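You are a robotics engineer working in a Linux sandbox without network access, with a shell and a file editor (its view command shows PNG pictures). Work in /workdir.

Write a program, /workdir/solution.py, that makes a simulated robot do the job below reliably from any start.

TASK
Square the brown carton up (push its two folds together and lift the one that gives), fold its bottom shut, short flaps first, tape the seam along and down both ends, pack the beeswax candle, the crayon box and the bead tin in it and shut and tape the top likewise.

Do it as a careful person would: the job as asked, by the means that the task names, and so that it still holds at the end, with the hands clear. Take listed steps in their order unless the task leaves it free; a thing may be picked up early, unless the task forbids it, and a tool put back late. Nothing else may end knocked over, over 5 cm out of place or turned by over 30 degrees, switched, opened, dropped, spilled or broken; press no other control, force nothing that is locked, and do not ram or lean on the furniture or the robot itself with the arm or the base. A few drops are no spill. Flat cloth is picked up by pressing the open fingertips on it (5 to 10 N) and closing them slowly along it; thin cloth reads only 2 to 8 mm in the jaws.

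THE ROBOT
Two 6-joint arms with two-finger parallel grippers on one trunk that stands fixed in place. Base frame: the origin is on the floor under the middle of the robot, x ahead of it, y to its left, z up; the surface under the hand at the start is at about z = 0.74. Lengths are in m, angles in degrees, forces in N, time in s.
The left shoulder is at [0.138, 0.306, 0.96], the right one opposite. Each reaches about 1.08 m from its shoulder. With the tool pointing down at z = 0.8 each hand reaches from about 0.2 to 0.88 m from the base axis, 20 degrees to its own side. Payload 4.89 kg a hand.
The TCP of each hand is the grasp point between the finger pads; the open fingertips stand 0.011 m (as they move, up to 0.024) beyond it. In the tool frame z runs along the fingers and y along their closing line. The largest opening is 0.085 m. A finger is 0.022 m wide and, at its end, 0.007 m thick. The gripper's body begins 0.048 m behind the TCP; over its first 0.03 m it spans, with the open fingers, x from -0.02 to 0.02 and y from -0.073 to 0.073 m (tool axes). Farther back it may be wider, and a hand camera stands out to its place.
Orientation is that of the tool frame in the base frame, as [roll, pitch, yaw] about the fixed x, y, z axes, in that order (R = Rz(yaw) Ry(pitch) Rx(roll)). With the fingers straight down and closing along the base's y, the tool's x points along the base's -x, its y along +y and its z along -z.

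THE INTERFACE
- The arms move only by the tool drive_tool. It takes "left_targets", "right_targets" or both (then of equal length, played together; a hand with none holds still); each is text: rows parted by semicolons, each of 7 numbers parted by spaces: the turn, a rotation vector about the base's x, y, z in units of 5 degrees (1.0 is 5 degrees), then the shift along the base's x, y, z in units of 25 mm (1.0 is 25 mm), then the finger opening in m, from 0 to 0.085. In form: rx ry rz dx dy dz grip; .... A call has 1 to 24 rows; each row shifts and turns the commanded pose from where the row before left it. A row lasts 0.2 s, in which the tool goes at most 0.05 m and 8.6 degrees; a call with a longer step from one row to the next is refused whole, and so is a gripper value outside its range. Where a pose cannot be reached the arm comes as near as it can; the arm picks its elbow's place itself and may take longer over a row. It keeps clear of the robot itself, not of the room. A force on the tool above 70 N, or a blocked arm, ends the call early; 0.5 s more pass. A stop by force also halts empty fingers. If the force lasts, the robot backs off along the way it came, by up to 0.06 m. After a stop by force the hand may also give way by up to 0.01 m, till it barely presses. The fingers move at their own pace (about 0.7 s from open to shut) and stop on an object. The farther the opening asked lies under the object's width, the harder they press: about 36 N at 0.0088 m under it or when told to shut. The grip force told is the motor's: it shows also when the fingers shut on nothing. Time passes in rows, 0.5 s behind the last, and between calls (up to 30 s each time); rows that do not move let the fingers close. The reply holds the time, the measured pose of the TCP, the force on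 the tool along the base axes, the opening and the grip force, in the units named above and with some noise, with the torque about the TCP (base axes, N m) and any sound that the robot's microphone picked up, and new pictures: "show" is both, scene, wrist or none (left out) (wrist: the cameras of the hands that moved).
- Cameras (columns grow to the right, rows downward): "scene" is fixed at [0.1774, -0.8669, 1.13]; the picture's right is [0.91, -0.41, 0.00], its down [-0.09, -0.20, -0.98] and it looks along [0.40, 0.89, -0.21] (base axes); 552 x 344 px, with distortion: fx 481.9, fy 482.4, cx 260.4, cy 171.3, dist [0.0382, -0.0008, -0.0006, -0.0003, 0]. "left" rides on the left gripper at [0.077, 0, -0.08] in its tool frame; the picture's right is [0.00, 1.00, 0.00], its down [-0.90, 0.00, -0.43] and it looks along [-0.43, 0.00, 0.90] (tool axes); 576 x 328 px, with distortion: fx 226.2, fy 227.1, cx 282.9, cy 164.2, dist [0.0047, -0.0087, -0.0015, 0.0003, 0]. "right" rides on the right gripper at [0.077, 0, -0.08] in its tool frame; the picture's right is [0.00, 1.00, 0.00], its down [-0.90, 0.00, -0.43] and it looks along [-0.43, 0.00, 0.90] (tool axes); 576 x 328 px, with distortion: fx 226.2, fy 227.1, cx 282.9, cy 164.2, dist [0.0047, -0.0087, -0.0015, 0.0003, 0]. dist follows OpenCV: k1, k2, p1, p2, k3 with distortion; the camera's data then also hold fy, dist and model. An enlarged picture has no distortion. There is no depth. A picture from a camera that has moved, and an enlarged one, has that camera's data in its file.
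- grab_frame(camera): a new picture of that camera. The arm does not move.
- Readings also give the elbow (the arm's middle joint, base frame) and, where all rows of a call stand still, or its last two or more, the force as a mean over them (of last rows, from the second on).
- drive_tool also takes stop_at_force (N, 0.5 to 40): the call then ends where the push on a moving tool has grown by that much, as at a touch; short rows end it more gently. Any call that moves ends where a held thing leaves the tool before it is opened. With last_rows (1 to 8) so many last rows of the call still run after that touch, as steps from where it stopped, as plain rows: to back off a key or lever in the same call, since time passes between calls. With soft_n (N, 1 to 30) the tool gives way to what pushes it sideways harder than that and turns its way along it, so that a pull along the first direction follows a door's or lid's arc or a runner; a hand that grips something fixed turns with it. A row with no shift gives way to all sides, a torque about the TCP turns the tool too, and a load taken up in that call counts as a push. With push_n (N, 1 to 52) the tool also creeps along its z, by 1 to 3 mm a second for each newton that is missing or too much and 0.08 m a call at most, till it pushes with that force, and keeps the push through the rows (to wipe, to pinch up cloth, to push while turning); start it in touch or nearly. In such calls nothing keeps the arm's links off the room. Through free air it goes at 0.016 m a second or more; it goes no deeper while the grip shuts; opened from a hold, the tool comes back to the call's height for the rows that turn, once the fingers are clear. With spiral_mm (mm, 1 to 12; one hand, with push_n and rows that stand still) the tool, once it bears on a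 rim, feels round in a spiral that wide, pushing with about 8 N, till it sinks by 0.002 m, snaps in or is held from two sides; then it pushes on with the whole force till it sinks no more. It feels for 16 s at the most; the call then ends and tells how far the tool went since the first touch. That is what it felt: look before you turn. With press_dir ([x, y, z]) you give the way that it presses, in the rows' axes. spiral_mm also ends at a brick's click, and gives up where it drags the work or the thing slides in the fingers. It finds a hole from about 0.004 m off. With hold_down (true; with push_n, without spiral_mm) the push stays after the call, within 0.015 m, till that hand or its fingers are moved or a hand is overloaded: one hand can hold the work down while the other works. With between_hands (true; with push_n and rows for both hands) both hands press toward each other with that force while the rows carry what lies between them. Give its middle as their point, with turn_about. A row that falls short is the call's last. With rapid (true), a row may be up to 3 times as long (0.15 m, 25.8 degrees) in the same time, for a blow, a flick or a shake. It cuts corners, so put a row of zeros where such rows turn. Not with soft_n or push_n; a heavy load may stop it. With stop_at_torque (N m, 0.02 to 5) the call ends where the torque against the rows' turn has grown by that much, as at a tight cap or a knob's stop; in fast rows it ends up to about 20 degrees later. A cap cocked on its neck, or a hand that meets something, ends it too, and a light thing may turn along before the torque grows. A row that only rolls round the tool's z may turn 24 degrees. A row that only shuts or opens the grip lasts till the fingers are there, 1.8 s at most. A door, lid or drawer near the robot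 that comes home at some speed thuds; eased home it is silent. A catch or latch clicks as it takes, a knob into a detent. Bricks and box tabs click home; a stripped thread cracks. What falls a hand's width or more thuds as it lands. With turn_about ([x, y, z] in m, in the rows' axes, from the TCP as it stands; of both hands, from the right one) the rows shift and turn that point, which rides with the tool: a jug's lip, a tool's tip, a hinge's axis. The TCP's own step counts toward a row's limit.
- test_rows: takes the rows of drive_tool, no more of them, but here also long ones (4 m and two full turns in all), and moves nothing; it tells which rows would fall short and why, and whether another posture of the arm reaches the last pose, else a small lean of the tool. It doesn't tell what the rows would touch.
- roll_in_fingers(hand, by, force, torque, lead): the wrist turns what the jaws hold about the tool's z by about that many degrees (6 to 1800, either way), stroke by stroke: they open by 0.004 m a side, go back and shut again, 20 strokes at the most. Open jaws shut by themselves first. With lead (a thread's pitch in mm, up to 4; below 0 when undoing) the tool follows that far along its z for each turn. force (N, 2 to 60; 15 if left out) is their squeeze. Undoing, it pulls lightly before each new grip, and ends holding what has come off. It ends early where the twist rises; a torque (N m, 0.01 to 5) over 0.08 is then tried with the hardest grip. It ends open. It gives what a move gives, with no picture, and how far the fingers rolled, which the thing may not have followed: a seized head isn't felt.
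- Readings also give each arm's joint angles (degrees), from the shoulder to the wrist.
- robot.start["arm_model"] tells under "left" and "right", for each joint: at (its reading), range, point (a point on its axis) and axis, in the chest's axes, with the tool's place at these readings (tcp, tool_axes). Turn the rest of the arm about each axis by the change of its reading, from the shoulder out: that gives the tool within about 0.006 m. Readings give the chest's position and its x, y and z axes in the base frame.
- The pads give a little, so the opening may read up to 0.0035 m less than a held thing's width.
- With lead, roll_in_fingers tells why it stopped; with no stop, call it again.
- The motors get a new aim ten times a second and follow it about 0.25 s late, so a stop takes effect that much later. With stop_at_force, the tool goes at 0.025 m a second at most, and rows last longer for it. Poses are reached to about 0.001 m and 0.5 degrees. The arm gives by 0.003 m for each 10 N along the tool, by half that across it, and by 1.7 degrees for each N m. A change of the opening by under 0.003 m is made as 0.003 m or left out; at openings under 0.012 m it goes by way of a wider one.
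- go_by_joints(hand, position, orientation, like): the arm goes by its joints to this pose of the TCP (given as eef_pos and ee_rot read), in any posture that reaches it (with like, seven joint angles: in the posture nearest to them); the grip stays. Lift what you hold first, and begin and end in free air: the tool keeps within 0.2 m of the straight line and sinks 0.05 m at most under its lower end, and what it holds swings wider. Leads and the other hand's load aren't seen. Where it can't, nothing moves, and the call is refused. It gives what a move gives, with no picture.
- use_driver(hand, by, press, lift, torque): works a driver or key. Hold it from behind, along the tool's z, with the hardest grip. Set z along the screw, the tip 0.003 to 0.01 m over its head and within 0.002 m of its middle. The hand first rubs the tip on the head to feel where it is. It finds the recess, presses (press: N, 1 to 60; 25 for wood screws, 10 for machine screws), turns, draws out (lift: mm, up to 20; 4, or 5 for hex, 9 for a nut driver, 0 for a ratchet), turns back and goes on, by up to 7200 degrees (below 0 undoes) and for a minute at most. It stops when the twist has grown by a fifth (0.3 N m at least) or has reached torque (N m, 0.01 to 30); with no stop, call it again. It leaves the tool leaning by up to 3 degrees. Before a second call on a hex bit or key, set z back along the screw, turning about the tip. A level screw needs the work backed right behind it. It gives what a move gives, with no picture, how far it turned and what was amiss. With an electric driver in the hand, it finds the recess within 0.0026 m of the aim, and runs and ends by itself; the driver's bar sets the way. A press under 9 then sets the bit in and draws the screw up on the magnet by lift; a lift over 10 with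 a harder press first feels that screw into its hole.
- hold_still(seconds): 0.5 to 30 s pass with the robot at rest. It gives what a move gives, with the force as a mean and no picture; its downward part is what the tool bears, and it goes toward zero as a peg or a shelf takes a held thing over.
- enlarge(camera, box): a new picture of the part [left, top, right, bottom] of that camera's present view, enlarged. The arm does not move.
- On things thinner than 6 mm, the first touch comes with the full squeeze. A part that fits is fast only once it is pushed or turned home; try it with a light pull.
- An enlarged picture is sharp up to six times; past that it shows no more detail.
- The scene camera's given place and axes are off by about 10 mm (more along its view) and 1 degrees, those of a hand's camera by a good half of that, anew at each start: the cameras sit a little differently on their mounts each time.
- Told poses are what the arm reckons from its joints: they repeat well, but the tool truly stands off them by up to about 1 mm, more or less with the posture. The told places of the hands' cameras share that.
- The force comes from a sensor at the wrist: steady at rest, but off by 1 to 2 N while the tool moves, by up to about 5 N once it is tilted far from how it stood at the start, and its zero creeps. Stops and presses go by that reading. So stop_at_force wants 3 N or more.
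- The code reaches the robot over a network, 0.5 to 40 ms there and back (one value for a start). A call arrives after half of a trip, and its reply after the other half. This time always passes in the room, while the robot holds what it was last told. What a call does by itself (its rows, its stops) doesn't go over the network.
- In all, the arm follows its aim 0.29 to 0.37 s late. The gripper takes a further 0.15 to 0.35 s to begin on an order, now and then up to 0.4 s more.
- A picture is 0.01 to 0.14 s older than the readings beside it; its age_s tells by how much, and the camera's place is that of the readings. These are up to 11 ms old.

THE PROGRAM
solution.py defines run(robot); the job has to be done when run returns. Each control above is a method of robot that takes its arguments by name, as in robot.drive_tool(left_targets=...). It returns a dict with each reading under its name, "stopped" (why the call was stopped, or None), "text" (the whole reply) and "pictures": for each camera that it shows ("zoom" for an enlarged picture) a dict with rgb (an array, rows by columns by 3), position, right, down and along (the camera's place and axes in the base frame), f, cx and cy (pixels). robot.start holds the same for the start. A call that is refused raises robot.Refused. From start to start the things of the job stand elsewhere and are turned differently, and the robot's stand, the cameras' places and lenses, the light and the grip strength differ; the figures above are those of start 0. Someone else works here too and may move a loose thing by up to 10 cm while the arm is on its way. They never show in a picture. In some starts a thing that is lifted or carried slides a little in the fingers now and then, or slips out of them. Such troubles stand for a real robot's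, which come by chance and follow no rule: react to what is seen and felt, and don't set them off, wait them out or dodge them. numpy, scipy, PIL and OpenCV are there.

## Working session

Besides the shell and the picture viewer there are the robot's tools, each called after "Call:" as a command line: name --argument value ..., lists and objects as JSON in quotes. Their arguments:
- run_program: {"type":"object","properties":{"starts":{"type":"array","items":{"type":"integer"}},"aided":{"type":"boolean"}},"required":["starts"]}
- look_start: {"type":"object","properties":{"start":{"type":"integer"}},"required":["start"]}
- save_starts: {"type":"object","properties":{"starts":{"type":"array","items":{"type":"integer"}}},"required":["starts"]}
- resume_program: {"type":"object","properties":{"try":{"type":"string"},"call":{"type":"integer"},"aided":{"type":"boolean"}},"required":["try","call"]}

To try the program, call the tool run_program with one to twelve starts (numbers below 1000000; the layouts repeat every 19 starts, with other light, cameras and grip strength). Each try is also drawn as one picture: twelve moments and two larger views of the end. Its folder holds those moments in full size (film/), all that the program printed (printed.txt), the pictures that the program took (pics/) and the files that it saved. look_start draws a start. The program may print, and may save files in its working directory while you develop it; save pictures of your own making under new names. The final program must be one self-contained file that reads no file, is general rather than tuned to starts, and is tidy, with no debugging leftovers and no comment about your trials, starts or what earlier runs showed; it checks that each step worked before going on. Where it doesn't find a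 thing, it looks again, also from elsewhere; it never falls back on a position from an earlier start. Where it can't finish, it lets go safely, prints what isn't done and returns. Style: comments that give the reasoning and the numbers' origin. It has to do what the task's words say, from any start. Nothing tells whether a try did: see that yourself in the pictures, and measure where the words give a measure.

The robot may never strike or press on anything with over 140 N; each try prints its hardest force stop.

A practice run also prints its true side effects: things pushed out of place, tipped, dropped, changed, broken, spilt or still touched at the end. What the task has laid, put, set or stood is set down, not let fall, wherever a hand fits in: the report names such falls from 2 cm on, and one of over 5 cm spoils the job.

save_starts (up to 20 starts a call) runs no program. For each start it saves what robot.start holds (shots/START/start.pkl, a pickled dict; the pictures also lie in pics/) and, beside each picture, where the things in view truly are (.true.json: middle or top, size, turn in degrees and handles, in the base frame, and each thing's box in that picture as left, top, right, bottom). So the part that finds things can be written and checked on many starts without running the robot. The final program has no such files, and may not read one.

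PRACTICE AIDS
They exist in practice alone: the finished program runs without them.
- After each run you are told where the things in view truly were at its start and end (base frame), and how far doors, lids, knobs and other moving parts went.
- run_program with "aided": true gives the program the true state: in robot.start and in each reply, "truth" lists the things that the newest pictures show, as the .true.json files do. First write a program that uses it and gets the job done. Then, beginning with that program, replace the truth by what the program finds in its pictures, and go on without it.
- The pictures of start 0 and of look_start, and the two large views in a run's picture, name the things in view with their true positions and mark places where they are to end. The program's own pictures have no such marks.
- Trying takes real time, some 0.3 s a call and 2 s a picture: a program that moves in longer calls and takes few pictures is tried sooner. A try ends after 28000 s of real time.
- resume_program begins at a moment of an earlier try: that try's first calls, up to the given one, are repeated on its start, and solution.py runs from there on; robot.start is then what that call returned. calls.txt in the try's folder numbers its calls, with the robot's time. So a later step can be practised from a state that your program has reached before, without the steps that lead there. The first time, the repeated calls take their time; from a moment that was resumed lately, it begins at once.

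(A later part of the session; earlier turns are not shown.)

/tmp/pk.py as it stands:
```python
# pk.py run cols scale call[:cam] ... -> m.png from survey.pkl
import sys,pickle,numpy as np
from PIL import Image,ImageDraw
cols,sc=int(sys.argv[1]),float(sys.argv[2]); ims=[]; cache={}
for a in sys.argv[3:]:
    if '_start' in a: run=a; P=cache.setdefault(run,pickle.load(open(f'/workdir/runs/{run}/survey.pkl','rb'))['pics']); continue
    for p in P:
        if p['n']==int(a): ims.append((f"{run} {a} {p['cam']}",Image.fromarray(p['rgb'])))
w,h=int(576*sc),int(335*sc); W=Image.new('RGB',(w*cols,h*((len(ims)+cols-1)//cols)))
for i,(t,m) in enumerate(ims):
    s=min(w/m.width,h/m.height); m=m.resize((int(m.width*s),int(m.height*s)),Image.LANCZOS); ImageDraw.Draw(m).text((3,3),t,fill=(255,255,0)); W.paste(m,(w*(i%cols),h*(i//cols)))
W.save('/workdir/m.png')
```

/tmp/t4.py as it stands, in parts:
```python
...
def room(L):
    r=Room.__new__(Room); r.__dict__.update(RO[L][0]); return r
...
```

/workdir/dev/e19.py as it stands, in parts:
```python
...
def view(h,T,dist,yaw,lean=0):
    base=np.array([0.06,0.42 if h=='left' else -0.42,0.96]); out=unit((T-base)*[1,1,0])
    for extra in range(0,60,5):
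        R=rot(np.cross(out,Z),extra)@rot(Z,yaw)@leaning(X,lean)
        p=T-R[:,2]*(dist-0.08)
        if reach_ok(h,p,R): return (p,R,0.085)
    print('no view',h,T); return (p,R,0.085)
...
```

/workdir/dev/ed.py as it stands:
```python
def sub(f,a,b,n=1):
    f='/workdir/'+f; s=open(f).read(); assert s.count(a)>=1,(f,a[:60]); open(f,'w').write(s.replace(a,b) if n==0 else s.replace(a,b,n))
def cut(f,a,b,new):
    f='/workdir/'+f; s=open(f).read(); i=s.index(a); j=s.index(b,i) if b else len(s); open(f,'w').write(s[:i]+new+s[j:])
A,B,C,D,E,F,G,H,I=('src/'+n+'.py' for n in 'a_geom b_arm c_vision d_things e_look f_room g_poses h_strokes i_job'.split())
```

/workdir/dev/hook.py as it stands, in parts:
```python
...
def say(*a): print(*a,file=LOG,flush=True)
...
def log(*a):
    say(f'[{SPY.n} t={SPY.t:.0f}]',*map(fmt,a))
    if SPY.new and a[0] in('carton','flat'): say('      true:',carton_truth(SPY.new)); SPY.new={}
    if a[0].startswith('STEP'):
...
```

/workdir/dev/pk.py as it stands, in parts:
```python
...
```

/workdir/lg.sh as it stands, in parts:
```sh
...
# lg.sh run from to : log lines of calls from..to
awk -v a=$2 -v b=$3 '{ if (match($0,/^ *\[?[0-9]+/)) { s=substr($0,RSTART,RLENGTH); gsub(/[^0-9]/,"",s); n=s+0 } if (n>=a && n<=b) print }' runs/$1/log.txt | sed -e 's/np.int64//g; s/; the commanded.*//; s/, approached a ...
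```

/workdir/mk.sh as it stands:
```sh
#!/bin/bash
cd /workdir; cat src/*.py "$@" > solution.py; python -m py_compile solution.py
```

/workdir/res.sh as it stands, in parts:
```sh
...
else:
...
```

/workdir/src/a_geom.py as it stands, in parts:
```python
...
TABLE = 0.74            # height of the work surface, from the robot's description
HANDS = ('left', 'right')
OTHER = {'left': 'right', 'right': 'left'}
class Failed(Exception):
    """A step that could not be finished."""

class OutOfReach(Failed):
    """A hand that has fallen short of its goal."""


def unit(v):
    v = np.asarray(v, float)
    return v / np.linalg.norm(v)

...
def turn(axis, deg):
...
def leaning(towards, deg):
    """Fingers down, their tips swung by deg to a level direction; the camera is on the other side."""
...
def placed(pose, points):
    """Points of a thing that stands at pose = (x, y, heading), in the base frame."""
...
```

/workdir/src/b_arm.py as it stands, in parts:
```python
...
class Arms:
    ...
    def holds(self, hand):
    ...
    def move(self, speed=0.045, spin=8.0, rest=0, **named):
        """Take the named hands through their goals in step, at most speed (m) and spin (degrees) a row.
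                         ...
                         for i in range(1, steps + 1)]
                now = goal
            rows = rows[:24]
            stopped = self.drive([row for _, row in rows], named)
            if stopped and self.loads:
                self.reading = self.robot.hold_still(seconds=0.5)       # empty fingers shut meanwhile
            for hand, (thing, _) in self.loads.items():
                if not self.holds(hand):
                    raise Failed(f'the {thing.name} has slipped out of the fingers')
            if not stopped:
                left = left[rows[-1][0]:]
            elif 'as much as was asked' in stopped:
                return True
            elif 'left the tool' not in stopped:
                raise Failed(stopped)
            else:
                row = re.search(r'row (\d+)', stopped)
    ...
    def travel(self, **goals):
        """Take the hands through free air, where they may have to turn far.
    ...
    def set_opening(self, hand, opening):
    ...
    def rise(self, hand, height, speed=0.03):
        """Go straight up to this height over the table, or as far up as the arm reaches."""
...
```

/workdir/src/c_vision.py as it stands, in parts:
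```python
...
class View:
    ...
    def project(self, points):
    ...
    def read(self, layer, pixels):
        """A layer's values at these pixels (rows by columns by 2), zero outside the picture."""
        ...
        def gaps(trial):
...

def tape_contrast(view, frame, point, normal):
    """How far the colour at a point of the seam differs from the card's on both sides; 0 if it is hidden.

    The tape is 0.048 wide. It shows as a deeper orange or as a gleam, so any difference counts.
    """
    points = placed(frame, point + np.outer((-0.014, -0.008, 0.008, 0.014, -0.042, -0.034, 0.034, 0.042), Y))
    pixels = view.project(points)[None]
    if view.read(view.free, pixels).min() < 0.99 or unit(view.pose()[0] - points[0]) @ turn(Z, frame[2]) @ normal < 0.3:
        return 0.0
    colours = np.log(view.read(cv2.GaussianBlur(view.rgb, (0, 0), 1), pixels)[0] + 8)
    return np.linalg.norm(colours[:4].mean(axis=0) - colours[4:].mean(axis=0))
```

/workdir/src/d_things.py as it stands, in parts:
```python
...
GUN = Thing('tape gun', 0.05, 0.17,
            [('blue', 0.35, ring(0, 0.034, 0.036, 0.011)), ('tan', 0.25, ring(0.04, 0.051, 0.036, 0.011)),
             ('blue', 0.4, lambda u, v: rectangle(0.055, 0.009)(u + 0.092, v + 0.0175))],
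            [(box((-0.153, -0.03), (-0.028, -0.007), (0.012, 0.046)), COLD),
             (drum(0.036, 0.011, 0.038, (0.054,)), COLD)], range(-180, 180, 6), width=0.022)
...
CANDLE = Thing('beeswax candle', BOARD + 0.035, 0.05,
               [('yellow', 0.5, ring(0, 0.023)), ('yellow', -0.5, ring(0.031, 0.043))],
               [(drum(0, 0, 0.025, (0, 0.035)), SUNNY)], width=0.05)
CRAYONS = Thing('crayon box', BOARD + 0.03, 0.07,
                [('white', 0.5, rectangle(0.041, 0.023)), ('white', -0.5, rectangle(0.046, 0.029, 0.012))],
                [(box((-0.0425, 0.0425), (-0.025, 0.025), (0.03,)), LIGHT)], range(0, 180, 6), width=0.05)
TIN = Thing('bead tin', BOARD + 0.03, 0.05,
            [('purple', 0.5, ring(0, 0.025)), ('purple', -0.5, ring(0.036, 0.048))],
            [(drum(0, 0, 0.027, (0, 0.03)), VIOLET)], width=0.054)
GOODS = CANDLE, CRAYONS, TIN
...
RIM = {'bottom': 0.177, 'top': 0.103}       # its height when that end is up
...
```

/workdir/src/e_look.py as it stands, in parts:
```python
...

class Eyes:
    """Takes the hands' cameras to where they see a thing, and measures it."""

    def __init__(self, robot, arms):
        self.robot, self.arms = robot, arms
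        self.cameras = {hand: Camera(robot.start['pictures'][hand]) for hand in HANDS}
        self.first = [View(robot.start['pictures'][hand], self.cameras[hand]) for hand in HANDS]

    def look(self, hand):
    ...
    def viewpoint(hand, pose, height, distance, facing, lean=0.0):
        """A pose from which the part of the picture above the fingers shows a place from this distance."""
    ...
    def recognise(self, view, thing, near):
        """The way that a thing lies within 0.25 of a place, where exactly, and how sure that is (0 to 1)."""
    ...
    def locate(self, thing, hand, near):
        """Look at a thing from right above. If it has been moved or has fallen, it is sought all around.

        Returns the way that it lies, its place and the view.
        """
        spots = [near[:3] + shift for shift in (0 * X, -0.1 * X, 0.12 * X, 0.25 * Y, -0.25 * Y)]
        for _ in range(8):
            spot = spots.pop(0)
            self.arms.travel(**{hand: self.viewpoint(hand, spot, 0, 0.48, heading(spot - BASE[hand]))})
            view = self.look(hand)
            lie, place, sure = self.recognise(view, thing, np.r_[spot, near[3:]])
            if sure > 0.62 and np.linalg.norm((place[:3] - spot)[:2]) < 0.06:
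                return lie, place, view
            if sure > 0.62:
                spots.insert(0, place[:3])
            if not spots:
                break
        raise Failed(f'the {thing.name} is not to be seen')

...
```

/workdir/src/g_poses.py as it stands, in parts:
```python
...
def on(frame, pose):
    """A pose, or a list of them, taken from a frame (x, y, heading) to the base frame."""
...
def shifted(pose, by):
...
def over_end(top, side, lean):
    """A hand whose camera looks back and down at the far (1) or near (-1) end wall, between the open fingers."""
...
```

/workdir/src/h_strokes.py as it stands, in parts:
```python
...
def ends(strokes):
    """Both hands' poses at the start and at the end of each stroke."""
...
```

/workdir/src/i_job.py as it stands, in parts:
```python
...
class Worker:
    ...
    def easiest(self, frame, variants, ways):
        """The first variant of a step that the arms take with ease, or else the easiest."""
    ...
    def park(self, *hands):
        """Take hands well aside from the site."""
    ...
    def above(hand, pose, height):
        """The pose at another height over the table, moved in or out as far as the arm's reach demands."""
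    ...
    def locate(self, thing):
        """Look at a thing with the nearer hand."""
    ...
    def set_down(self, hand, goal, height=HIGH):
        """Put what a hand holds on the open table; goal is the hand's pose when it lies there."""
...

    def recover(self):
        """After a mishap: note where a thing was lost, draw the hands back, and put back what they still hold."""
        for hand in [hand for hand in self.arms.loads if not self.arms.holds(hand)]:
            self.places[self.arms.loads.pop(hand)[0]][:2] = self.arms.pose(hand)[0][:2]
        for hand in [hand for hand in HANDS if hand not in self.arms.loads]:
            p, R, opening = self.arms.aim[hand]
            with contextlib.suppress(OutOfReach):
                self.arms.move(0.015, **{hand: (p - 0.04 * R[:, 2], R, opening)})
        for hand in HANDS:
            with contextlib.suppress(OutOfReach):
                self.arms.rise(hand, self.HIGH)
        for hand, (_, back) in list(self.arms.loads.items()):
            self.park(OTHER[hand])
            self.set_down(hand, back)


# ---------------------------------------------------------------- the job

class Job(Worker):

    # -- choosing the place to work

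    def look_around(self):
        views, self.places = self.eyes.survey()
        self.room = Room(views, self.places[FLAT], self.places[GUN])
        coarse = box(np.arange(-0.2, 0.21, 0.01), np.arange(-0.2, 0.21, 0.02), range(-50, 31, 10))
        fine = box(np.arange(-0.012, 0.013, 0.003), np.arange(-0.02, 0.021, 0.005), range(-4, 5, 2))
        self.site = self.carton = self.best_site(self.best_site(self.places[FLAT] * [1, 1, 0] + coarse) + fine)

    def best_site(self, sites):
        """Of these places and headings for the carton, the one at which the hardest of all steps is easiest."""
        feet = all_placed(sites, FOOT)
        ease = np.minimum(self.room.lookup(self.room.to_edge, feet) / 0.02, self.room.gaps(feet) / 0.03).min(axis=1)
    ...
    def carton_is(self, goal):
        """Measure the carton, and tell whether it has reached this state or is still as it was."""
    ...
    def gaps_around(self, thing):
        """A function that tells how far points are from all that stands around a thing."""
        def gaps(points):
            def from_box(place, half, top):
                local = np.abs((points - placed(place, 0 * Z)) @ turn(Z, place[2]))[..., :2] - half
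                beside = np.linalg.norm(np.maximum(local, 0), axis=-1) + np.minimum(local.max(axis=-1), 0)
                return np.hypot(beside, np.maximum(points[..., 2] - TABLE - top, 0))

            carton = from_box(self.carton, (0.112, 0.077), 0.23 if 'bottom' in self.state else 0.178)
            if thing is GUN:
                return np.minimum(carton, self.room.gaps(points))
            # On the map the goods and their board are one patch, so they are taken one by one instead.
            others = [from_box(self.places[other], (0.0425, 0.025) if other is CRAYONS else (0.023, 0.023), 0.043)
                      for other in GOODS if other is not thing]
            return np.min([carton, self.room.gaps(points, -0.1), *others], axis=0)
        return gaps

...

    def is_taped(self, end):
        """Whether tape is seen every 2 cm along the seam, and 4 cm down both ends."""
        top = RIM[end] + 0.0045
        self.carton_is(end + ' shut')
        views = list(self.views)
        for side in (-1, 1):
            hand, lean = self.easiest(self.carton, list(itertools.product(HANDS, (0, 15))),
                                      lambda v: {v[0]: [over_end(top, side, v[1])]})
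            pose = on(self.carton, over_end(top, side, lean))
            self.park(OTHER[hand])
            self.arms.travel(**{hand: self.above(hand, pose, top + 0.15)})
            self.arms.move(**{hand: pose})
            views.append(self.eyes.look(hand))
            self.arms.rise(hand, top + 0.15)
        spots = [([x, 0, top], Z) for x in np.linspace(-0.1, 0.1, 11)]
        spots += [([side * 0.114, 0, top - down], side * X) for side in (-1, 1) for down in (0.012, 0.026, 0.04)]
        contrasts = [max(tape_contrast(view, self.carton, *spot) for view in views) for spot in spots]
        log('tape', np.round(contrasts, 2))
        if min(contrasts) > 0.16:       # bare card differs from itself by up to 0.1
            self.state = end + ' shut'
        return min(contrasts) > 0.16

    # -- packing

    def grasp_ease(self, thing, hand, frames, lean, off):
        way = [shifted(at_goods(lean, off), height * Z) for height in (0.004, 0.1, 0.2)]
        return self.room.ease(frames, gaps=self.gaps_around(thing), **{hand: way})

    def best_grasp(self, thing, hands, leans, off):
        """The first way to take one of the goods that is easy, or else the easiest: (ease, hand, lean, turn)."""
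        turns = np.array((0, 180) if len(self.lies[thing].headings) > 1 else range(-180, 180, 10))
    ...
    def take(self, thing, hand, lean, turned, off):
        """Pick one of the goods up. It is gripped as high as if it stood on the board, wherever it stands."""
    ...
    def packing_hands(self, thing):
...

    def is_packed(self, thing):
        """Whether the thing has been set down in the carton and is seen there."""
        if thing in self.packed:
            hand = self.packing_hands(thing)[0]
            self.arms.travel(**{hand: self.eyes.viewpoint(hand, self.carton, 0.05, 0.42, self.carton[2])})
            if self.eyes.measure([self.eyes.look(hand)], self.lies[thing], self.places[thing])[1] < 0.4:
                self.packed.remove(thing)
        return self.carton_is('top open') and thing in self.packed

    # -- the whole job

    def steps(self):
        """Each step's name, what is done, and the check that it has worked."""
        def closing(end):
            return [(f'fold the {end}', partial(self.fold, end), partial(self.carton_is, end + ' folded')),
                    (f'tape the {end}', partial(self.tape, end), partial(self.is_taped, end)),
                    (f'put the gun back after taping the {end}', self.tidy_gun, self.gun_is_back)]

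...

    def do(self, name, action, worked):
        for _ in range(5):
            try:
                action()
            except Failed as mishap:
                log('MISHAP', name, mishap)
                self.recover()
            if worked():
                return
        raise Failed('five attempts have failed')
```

View /workdir/m.png

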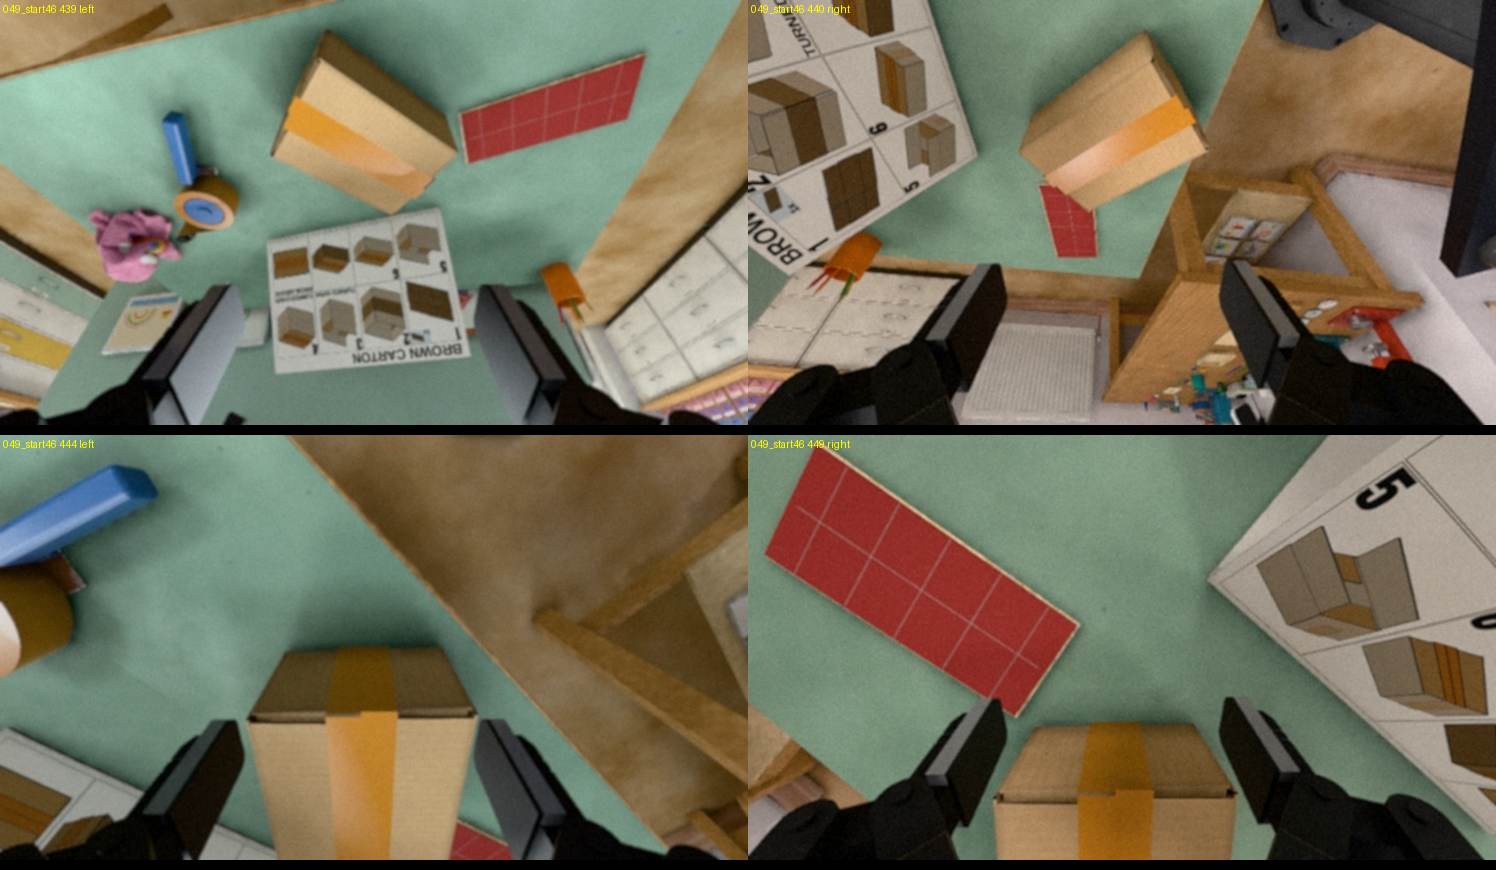

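```bash
cd /workdir && python - <<'P'
import sys; sys.path.insert(0,'dev')
from ed import *
cut(C,"def tape_contrast",None,'''def tape_contrast(view, frame, point, normal):
    """How much more orange than the card beside it each half of the 0.048 wide tape is at a point; 0 if it is hidden."""
    points = placed(frame, point + np.outer((-0.016, -0.011, 0.011, 0.016, -0.037, -0.032, 0.032, 0.037), Y))
    pixels = view.project(points)[None]
    if view.read(view.free, pixels).min() < 0.99 or unit(view.pose()[0] - points[0]) @ turn(Z, frame[2]) @ normal < 0.3:
        return np.zeros(2)
    orange = np.log(view.read(cv2.GaussianBlur(view.rgb, (0, 0), 1), pixels)[0] + 8) @ [1, 0, -1]
    on_tape, beside = orange.reshape(2, 2, 2).mean(axis=2)
    return on_tape - beside
''')
cut(I,"    def is_taped","    # -- packing",'''    def is_taped(self, end):
        """Whether tape is seen every 2 cm along the seam, and 4 cm down both ends.

        It gleams when seen against the light, so the top is looked at from both ends.
        """
        top = RIM[end] + 0.0045
        self.carton_is(end + ' shut')
        views = list(self.views)
        for side in (-1, 1):
            hand, lean = self.easiest(self.carton, list(itertools.product(HANDS, (0, 15))),
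                                      lambda v: {v[0]: [over_end(top, side, v[1])]})
            pose = over_end(top, side, lean)
            self.park(OTHER[hand])
            for goal in self.above(hand, on(self.carton, shifted(pose, -0.11 * side * X)), top + 0.16), on(self.carton, pose):
                self.arms.travel(**{hand: goal})
                views.append(self.eyes.look(hand))
            self.arms.rise(hand, top + 0.15)
        spots = [([x, 0, top], Z) for x in np.linspace(-0.1, 0.1, 11)]
        spots += [([side * 0.114, 0, top - down], side * X) for side in (-1, 1) for down in (0.016, 0.028, 0.04)]
        contrasts = np.max([[tape_contrast(view, self.carton, *spot) for spot in spots] for view in views], axis=0)
        log('tape', np.round(contrasts.min(axis=1), 2))
        if contrasts.min() > 0.2:       # bare card gives up to 0.1, tape 0.3 to 1.4
            self.state = end + ' shut'
        return contrasts.min() > 0.2

''')
cut(I,"    def is_packed","    # -- the whole job",'''    def is_packed(self, thing):
        """Whether the thing has been set down in the carton and is seen there."""
        if thing in self.packed:
            hand = self.packing_hands(thing)[0]
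            self.arms.travel(**{hand: self.eyes.viewpoint(hand, self.carton, 0.05, 0.42, self.carton[2])})
            _, place, sure = self.eyes.recognise(self.eyes.look(hand), thing, self.places[thing])
            if sure < SURE or np.any(np.abs((place[:3] - self.carton) @ turn(Z, self.carton[2]))[:2] > (0.1, 0.065)):
                self.packed.remove(thing)
        return self.carton_is('top open') and thing in self.packed

''')
sub(E,"sure > 0.62","sure > SURE",0)
sub(E,"class Eyes:","SURE = 0.62     # recognise() gives 0.7 to 1 for a thing that is there, and less than 0.55 for its look-alikes\n\n\nclass Eyes:")
cut(I,"            def from_box","        return gaps",'''            def from_box(place, half, top, hollow=False):
                local = np.abs((points - placed(place, 0 * Z)) @ turn(Z, place[2]))[..., :2] - half
                beside = np.linalg.norm(np.maximum(local, 0), axis=-1) + hollow * np.minimum(local.max(axis=-1), 0)
                return np.hypot(beside, np.maximum(points[..., 2] - TABLE - top, 0))

            carton = from_box(self.carton, (0.112, 0.077), 0.23 if 'bottom' in self.state else 0.178, thing is not GUN)
            if thing is GUN:
                return np.minimum(carton, self.room.gaps(points))
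            # On the map the goods and their board are one patch, so they are taken one by one instead.
            others = [from_box(self.places[other], (0.0425, 0.025) if other is CRAYONS else (0.023, 0.023), 0.043)
                      for other in GOODS if other is not thing]
            return np.min([carton, self.room.gaps(points, -0.1), *others], axis=0)
''')
cut(I,"    def recover(self):","# ---------------------------------------------------------------- the job",'''    def recover(self):
        """After a mishap: note where a thing was lost, draw the hands back, and put back what they still hold."""
        for hand in [hand for hand in self.arms.loads if not self.arms.holds(hand)]:
            self.places[self.arms.loads.pop(hand)[0]][:2] = self.arms.pose(hand)[0][:2]
        try:
            for hand in [hand for hand in HANDS if hand not in self.arms.loads]:
                p, R, opening = self.arms.aim[hand]
                with contextlib.suppress(OutOfReach):
                    self.arms.move(0.015, **{hand: (p - 0.04 * R[:, 2], R, opening)})
            for hand in HANDS:
                with contextlib.suppress(OutOfReach):
                    self.arms.rise(hand, self.HIGH)
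            for hand, (_, back) in list(self.arms.loads.items()):
                self.park(OTHER[hand])
                self.set_down(hand, back)
        except Slipped:
            self.recover()

    def let_go(self):
        """On giving up: a thing that can't be put back is set down on whatever is below it."""
        with contextlib.suppress(Failed):
            self.recover()
        while self.arms.loads:
            hand = self.arms.loads.popitem()[0]
            p, R, opening = self.arms.aim[hand]
            with contextlib.suppress(Failed):
                self.arms.move(0.005, stop_at_force=6, **{hand: (np.r_[p[:2], TABLE + 0.026], R, opening)})
                self.arms.set_opening(hand, 0.085)
                self.arms.rise(hand, self.HIGH)


''')
sub(A,'''class OutOfReach(Failed):
    """A hand that has fallen short of its goal."""
''','''class OutOfReach(Failed):
    """A hand that has fallen short of its goal."""


class Slipped(Failed):
    """A thing that has left the fingers."""
''')
sub(B,"raise Failed(f'the {thing.name} has slipped","raise Slipped(f'the {thing.name} has slipped")
cut(I,"    def do(self, name",None,'''    def do(self, name, action, worked):
        for _ in range(5):
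            try:
                action()
            except Failed as mishap:
                print(f'{name}: {mishap}')
                log('MISHAP', name, mishap)
                self.recover()
            if worked():
                return
        raise Failed('five attempts have failed')


def run(robot):
    job = Job(robot)
    steps = job.steps()
    try:
        while steps:
            job.do(*steps[0])
            del steps[0]
        print('The carton is packed, and taped at its bottom and its top.')
    except Exception as reason:         # whatever it is, the hands must not stay loaded
        print(f'Given up: {reason}. Not done: {"; ".join(name for name, *_ in steps)}.')
        job.let_go()
    if job.site is not None:
        with contextlib.suppress(Failed):
            job.park(*HANDS)
''')
P
cat > dev/e33.py <<'E'
def main(job):
    a=job.arms
    # practice: let goods fall into the carton or tumble on the table, then run the normal steps
    steps={s[0]:s for s in job.steps()}
    for thing,where,lean in ((CANDLE,(0.0,0.01),25),(CRAYONS,(0.0,0.2),50),(TIN,(0.0,0.0),55)):
        job.locate(thing)
        _, hand, _, turned = job.best_grasp(thing, ['left'], (0,), 0)
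        job.take(thing,'left',0,turned,0)
        R=leaning(X,lean) if thing is not CRAYONS else turn(X,60)@leaning(X,0)
        a.travel(left=on(job.carton,(np.array([*where,0.24]),R,a.aim['left'][2])))
        del a.loads['left']; a.set_opening('left',0.085); job.places[thing][:2]=a.pose('left')[0][:2]
        a.rise('left',0.3); log('STEP drop',thing.name)
        job.do(*steps['pack the '+thing.name]); say(SPY.truth[thing.name])
E
./res.sh 049_start42 253 - dev/e33.py
```

```text
state from runs/049_start42/state_253.pkz
```

Call:
resume_program --try "049_start42" --call 253 --aided true

```text
start 42: the program ran to its end; ended at 651 s after 104 calls; force stops 0; side effects: gift beads was dropped, not set down; bead tin was let fall 19 cm into its place; picture: runs/054_start42/film.png
truly, at the start (base frame, m): brown carton middle [0.709, 0.089, 0.742], turned -104.0 degrees; beeswax candle middle [0.56, 0.315, 0.765], turned -50.0 degrees; brown carton inside top [0.666, 0.1, 0.818], turned -104.0 degrees; crayon box middle [0.627, 0.371, 0.763], turned -50.0 degrees; bead tin middle [0.695, 0.428, 0.763], turned -50.0 degrees; red project board middle [0.627, 0.371, 0.744], turned -50.0 degrees; brown carton back bottom flap middle [0.585, -0.034, 0.751], turned to 0.0 degrees (shut 90.0, open 0.0); brown carton back wall middle [0.671, -0.056, 0.751], turned to 178.0 degrees (shut 90.0, open 0.0); brown carton front bottom flap middle [0.623, 0.111, 0.742], turned to 0.0 degrees (shut 90.0, open 0.0); brown carton left bottom flap middle [0.635, 0.144, 0.748], turned to 0.0 degrees (shut 90.0, open 0.0); brown carton left wall middle [0.717, 0.123, 0.748], turned to 2.0 degrees (shut 90.0, open 0.0); brown carton back top flap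 middle [0.758, -0.079, 0.751], turned to 0.0 degrees (shut 90.0, open 0.0); brown carton front top flap middle [0.795, 0.067, 0.742], turned to 0.0 degrees (shut 90.0, open 0.0); brown carton left top flap middle [0.8, 0.102, 0.748], turned to 0.0 degrees (shut 90.0, open 0.0); blue tape gun middle [0.677, -0.279, 0.769], turned 0.0 degrees
truly, at the end (base frame, m): brown carton middle [0.635, 0.127, 0.792], turned -1.0 degrees; beeswax candle middle [0.715, 0.051, 0.765], turned -132.0 degrees; crayon box middle [0.575, 0.05, 0.772], turned -1.0 degrees; bead tin middle [0.655, 0.049, 0.761], turned -1.0 degrees; brown carton front top flap middle [0.635, 0.128, 0.881], turned to -0.6 degrees (shut 90.0, open 0.0); brown carton back top flap middle [0.638, -0.026, 0.882], turned to 0.3 degrees (shut 90.0, open 0.0); brown carton left top flap middle [0.524, 0.052, 0.878], turned to 0.2 degrees (shut 90.0, open 0.0); brown carton right top flap middle [0.748, 0.049, 0.878], turned to 0.0 degrees (shut 90.0, open 0.0); brown carton back wall middle [0.638, -0.027, 0.793], turned to 92.3 degrees (shut 90.0, open 0.0); brown carton left wall middle [0.524, 0.052, 0.793], turned to 87.7 degrees (shut 90.0, open 0.0); brown carton left bottom flap middle [0.562, 0.052, 0.746], turned to 89.7 degrees (shut 90.0, open 0.0); brown carton front bottom flap middle [0.634, 0.088, 0.742], turned to 89.7 degrees (shut 90.0, open 0.0); brown carton back bottom flap middle [0.638, 0.011, 0.742], turned to 89.7 degrees (shut 90.0, open 0.0); brown carton right wall middle [0.748, 0.048, 0.793], turned to 87.7 degrees (shut 90.0, open 0.0); brown carton right bottom flap middle [0.71, 0.047, 0.746], turned to 89.7 degrees (shut 90.0, open 0.0)
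truly, parts that move: brown carton back bottom flap turns from 90 (shut) to 0 (open) degrees: 0 at the start, 0 to 89.7 on the way, 89.7 at the end; brown carton back wall turns from 90 (shut) to 0 (open) degrees: 178 at the start, 92.2 to 178 on the way, 92.3 at the end; brown carton front bottom flap turns from 90 (shut) to 0 (open) degrees: 0 at the start, 0 to 90 on the way, 89.7 at the end; brown carton left bottom flap turns from 90 (shut) to 0 (open) degrees: 0 at the start, 0 to 89.7 on the way, 89.7 at the end; brown carton left wall turns from 90 (shut) to 0 (open) degrees: 2 at the start, 2 to 87.8 on the way, 87.7 at the end; brown carton back top flap turns from 90 (shut) to 0 (open) degrees: 0 at the start, 0 to 0.6 on the way, 0.3 at the end; brown carton front top flap turns from 90 (shut) to 0 (open) degrees: 0 at the start, -0.6 to 0.9 on the way, -0.6 at the end; brown carton left top flap turns from 90 (shut) to 0 (open) degrees: 0 at the start, 0 to 0.2 on the way, 0.2 at the end
```

```bash
cd /workdir && grep -v "\] measure\|true:" runs/054_start42/log.txt | sed 's/np.int64//g; s/0\.\([0-9][0-9][0-9]\)[0-9]/.\1/g' | cut -c1-210; python dev/pk.py 3 0.9 054_start42 $(grep -E "recognise|gripped" runs/054_start42/log.txt | grep recognise | sed 's/^\[\([0-9]*\).*/\1/')
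```

```text
[256 t=485] recognise beeswax candle [[[.562, .313, 4.6486, .004], .997], [[.562, .314, 94.3814, .005], .868]]
[256 t=485] grasp beeswax candle [[3.0624, 'left', 0, (40)]]
[262 t=496] gripped beeswax candle .049
    265 heard: thud
[266 t=502] STEP drop beeswax candle
[268 t=504] recognise beeswax candle [[[.657, 0.06, -8.5805, .006], .993], [[.655, .060, 1.0133, .005], .854]]
[268 t=504] grasp beeswax candle [[0.17, 'left', 20, (30)], [-.201, 'right', 20, (20)]]
[268 t=504] grasp beeswax candle [[0.17, 'left', 20, (30)], [-.201, 'right', 20, (20)]]
[274 t=515] gripped beeswax candle .050
    278 stopped in row 10 (left hand): the force on the tool changed by as much as was asked; the commanded 
[279 t=524] lowered True [-.000, .001, .001]
[284 t=530] recognise beeswax candle [[[.717, .048, -13.4429, .004], .943], [[.719, .048, 3.0495, .002], .744]]
[287 t=533] carton top open [.637, .048, -0.589, -1.2087, -.500, -1.4775, -.701, 2.5432] .724
{'name': 'beeswax candle', 'centre': [0.715, 0.051, 0.765], 'size': [0.05, 0.05, 0.035], 'yaw': -132.0, 'tilt': 0, 'foot_top_z': [0.747, 0.783]}
[290 t=540] recognise crayon box [[[.627, .370, 129.8118, .009], .905], [[.425, .399, 85.8748, .006], .140], [[.438, .424, 84.6788, .006], .153]]
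[290 t=540] grasp crayon box [[.546, 'left', 0, (0)]]
[296 t=552] gripped crayon box .049
    299 heard: thud
[300 t=561] STEP drop crayon box
[302 t=563] recognise crayon box [[[.435, .248, 72.0, .009], .126], [[.780, .353, 22.3074, .008], .610], [[.774, 0.341, 21.5234, 0.005], .933]]
[304 t=565] recognise crayon box [[[.971, .284, 69.9182, 0.009], .601], [[.782, .342, 6.38, .006], .642], [[.779, .343, 2.764, .005], .921]]
[304 t=565] grasp crayon box [[2.4776, 'left', -15, (0)], [-3.0736, 'right', -15, (180)]]
[304 t=565] grasp crayon box [[2.4776, 'left', -15, (0)], [-3.0736, 'right', -15, (180)]]
[310 t=575] gripped crayon box .029
    314 stopped in row 9 (left hand): the force on the tool changed by as much as was asked; the commanded p
[315 t=585] lowered True [.001, .000, 0.005]
[320 t=592] recognise crayon box [[[.442, -0.001, 90.0, .007], 0.144], [[.576, .038, -1.1824, .009], .664], [[.576, .048, -0.999, .006], .999]]
[323 t=595] carton top open [.637, .049, -.344, -1.063, 1.0027, -2.3212, -.773, 2.6638] .813
{'name': 'crayon box', 'centre': [0.576, 0.05, 0.772], 'size': [0.085, 0.05, 0.03], 'yaw': -1.0, 'tilt': 90, 'foot_top_z': [0.747, 0.798]}
[326 t=600] recognise bead tin [[[.699, .427, -5.5047, 0.005], .998], [[.698, .427, 93.8911, .005], .788]]
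[326 t=600] grasp bead tin [[5.2858, 'left', 0, (-70)]]
[332 t=611] gripped bead tin .052
    335 heard: thud
[336 t=619] STEP drop bead tin
[338 t=622] recognise bead tin [[[.652, .047, -9.9221, .005], .998], [[0.652, .048, 95.5452, .006], 0.785]]
[338 t=622] grasp bead tin [[.372, 'left', 0, (30)], [.372, 'right', 0, (30)]]
[338 t=622] grasp bead tin [[.372, 'left', 0, (30)], [.372, 'right', 0, (30)]]
[344 t=632] gripped bead tin .053
    348 stopped in row 11 (left hand): the force on the tool changed by as much as was asked; the commanded 
[349 t=641] lowered True [0.0, -.000, -.002]
[354 t=647] recognise bead tin [[[.656, .047, 11.2872, .005], .998], [[.655, .048, 95.6545, .006], .771]]
[357 t=651] carton top open [.637, .049, -.499, -1.1946, 1.3575, -2.9068, -.607, 2.8253] .782
{'name': 'bead tin', 'centre': [0.655, 0.049, 0.761], 'size': [0.054, 0.054, 0.03], 'yaw': -1.0, 'tilt': 5, 'foot_top_z': [0.743, 0.778]}
```

View /workdir/m.png

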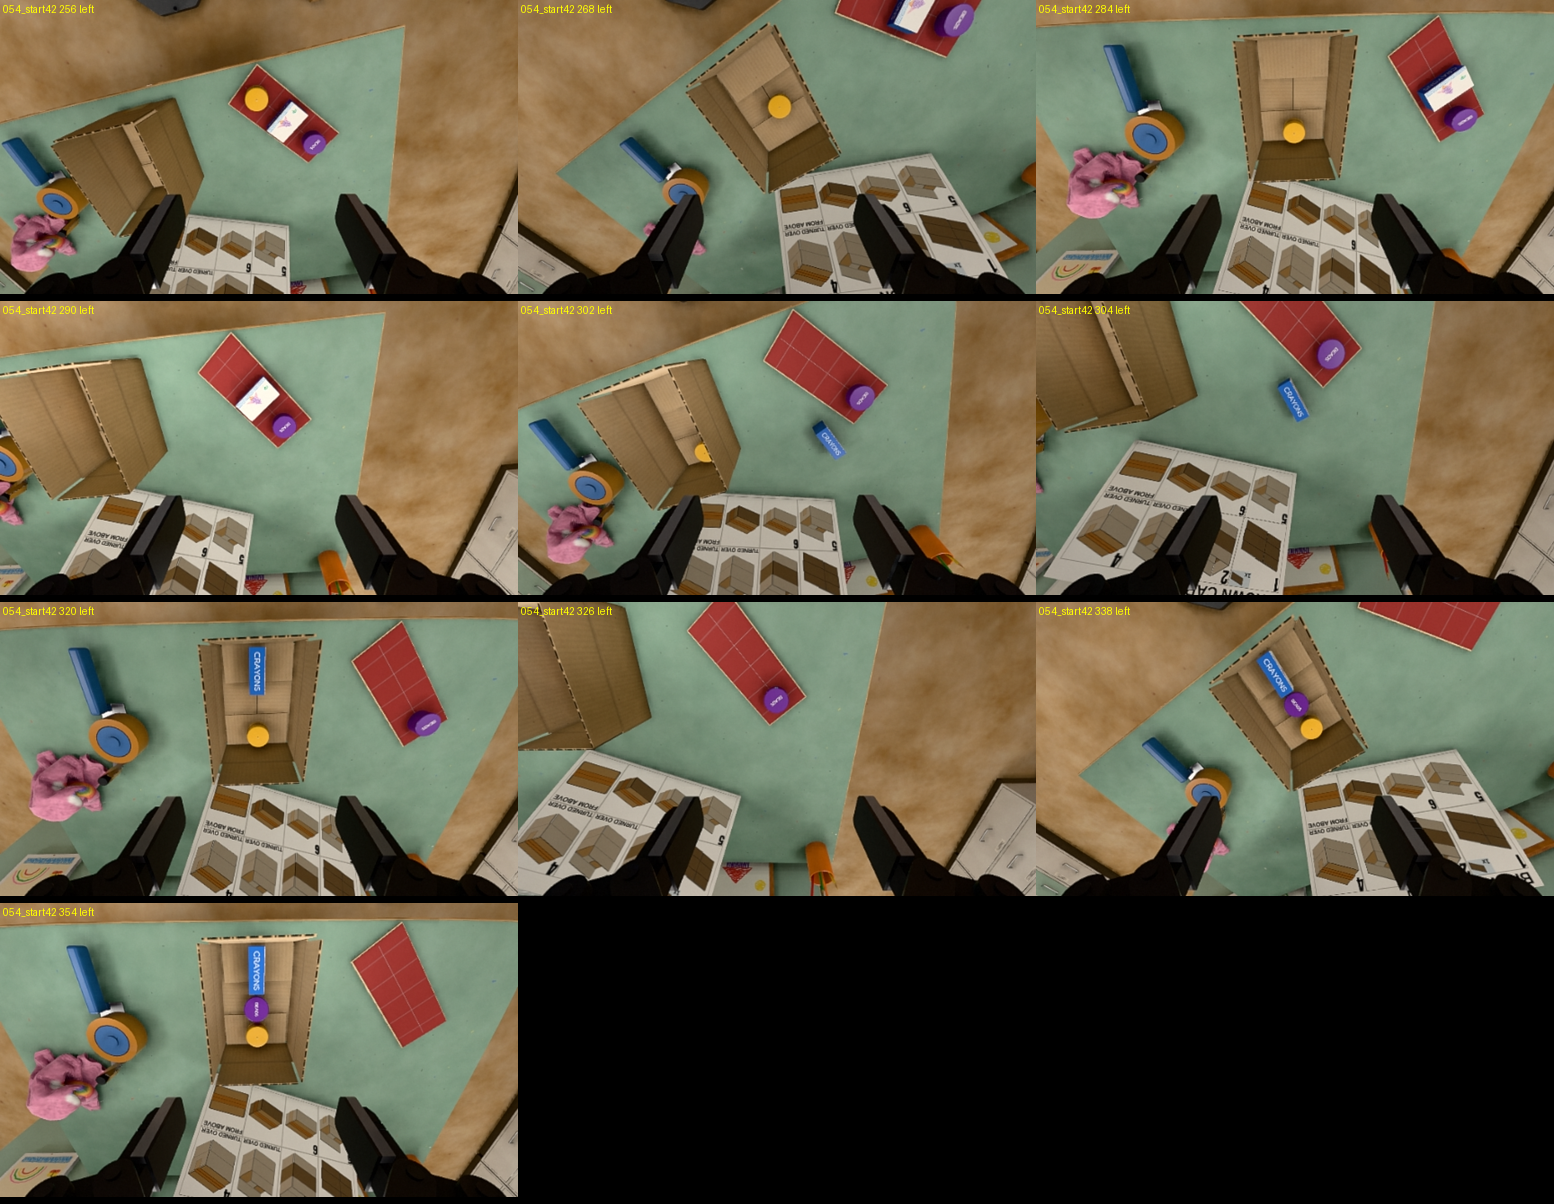

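```bash
cd /workdir && sed -i 's/and less than 0.55 for its look-alikes/and up to 0.6 for its look-alikes/' src/e_look.py && ./mk.sh dev/hook.py
```

```text
(no output)
```

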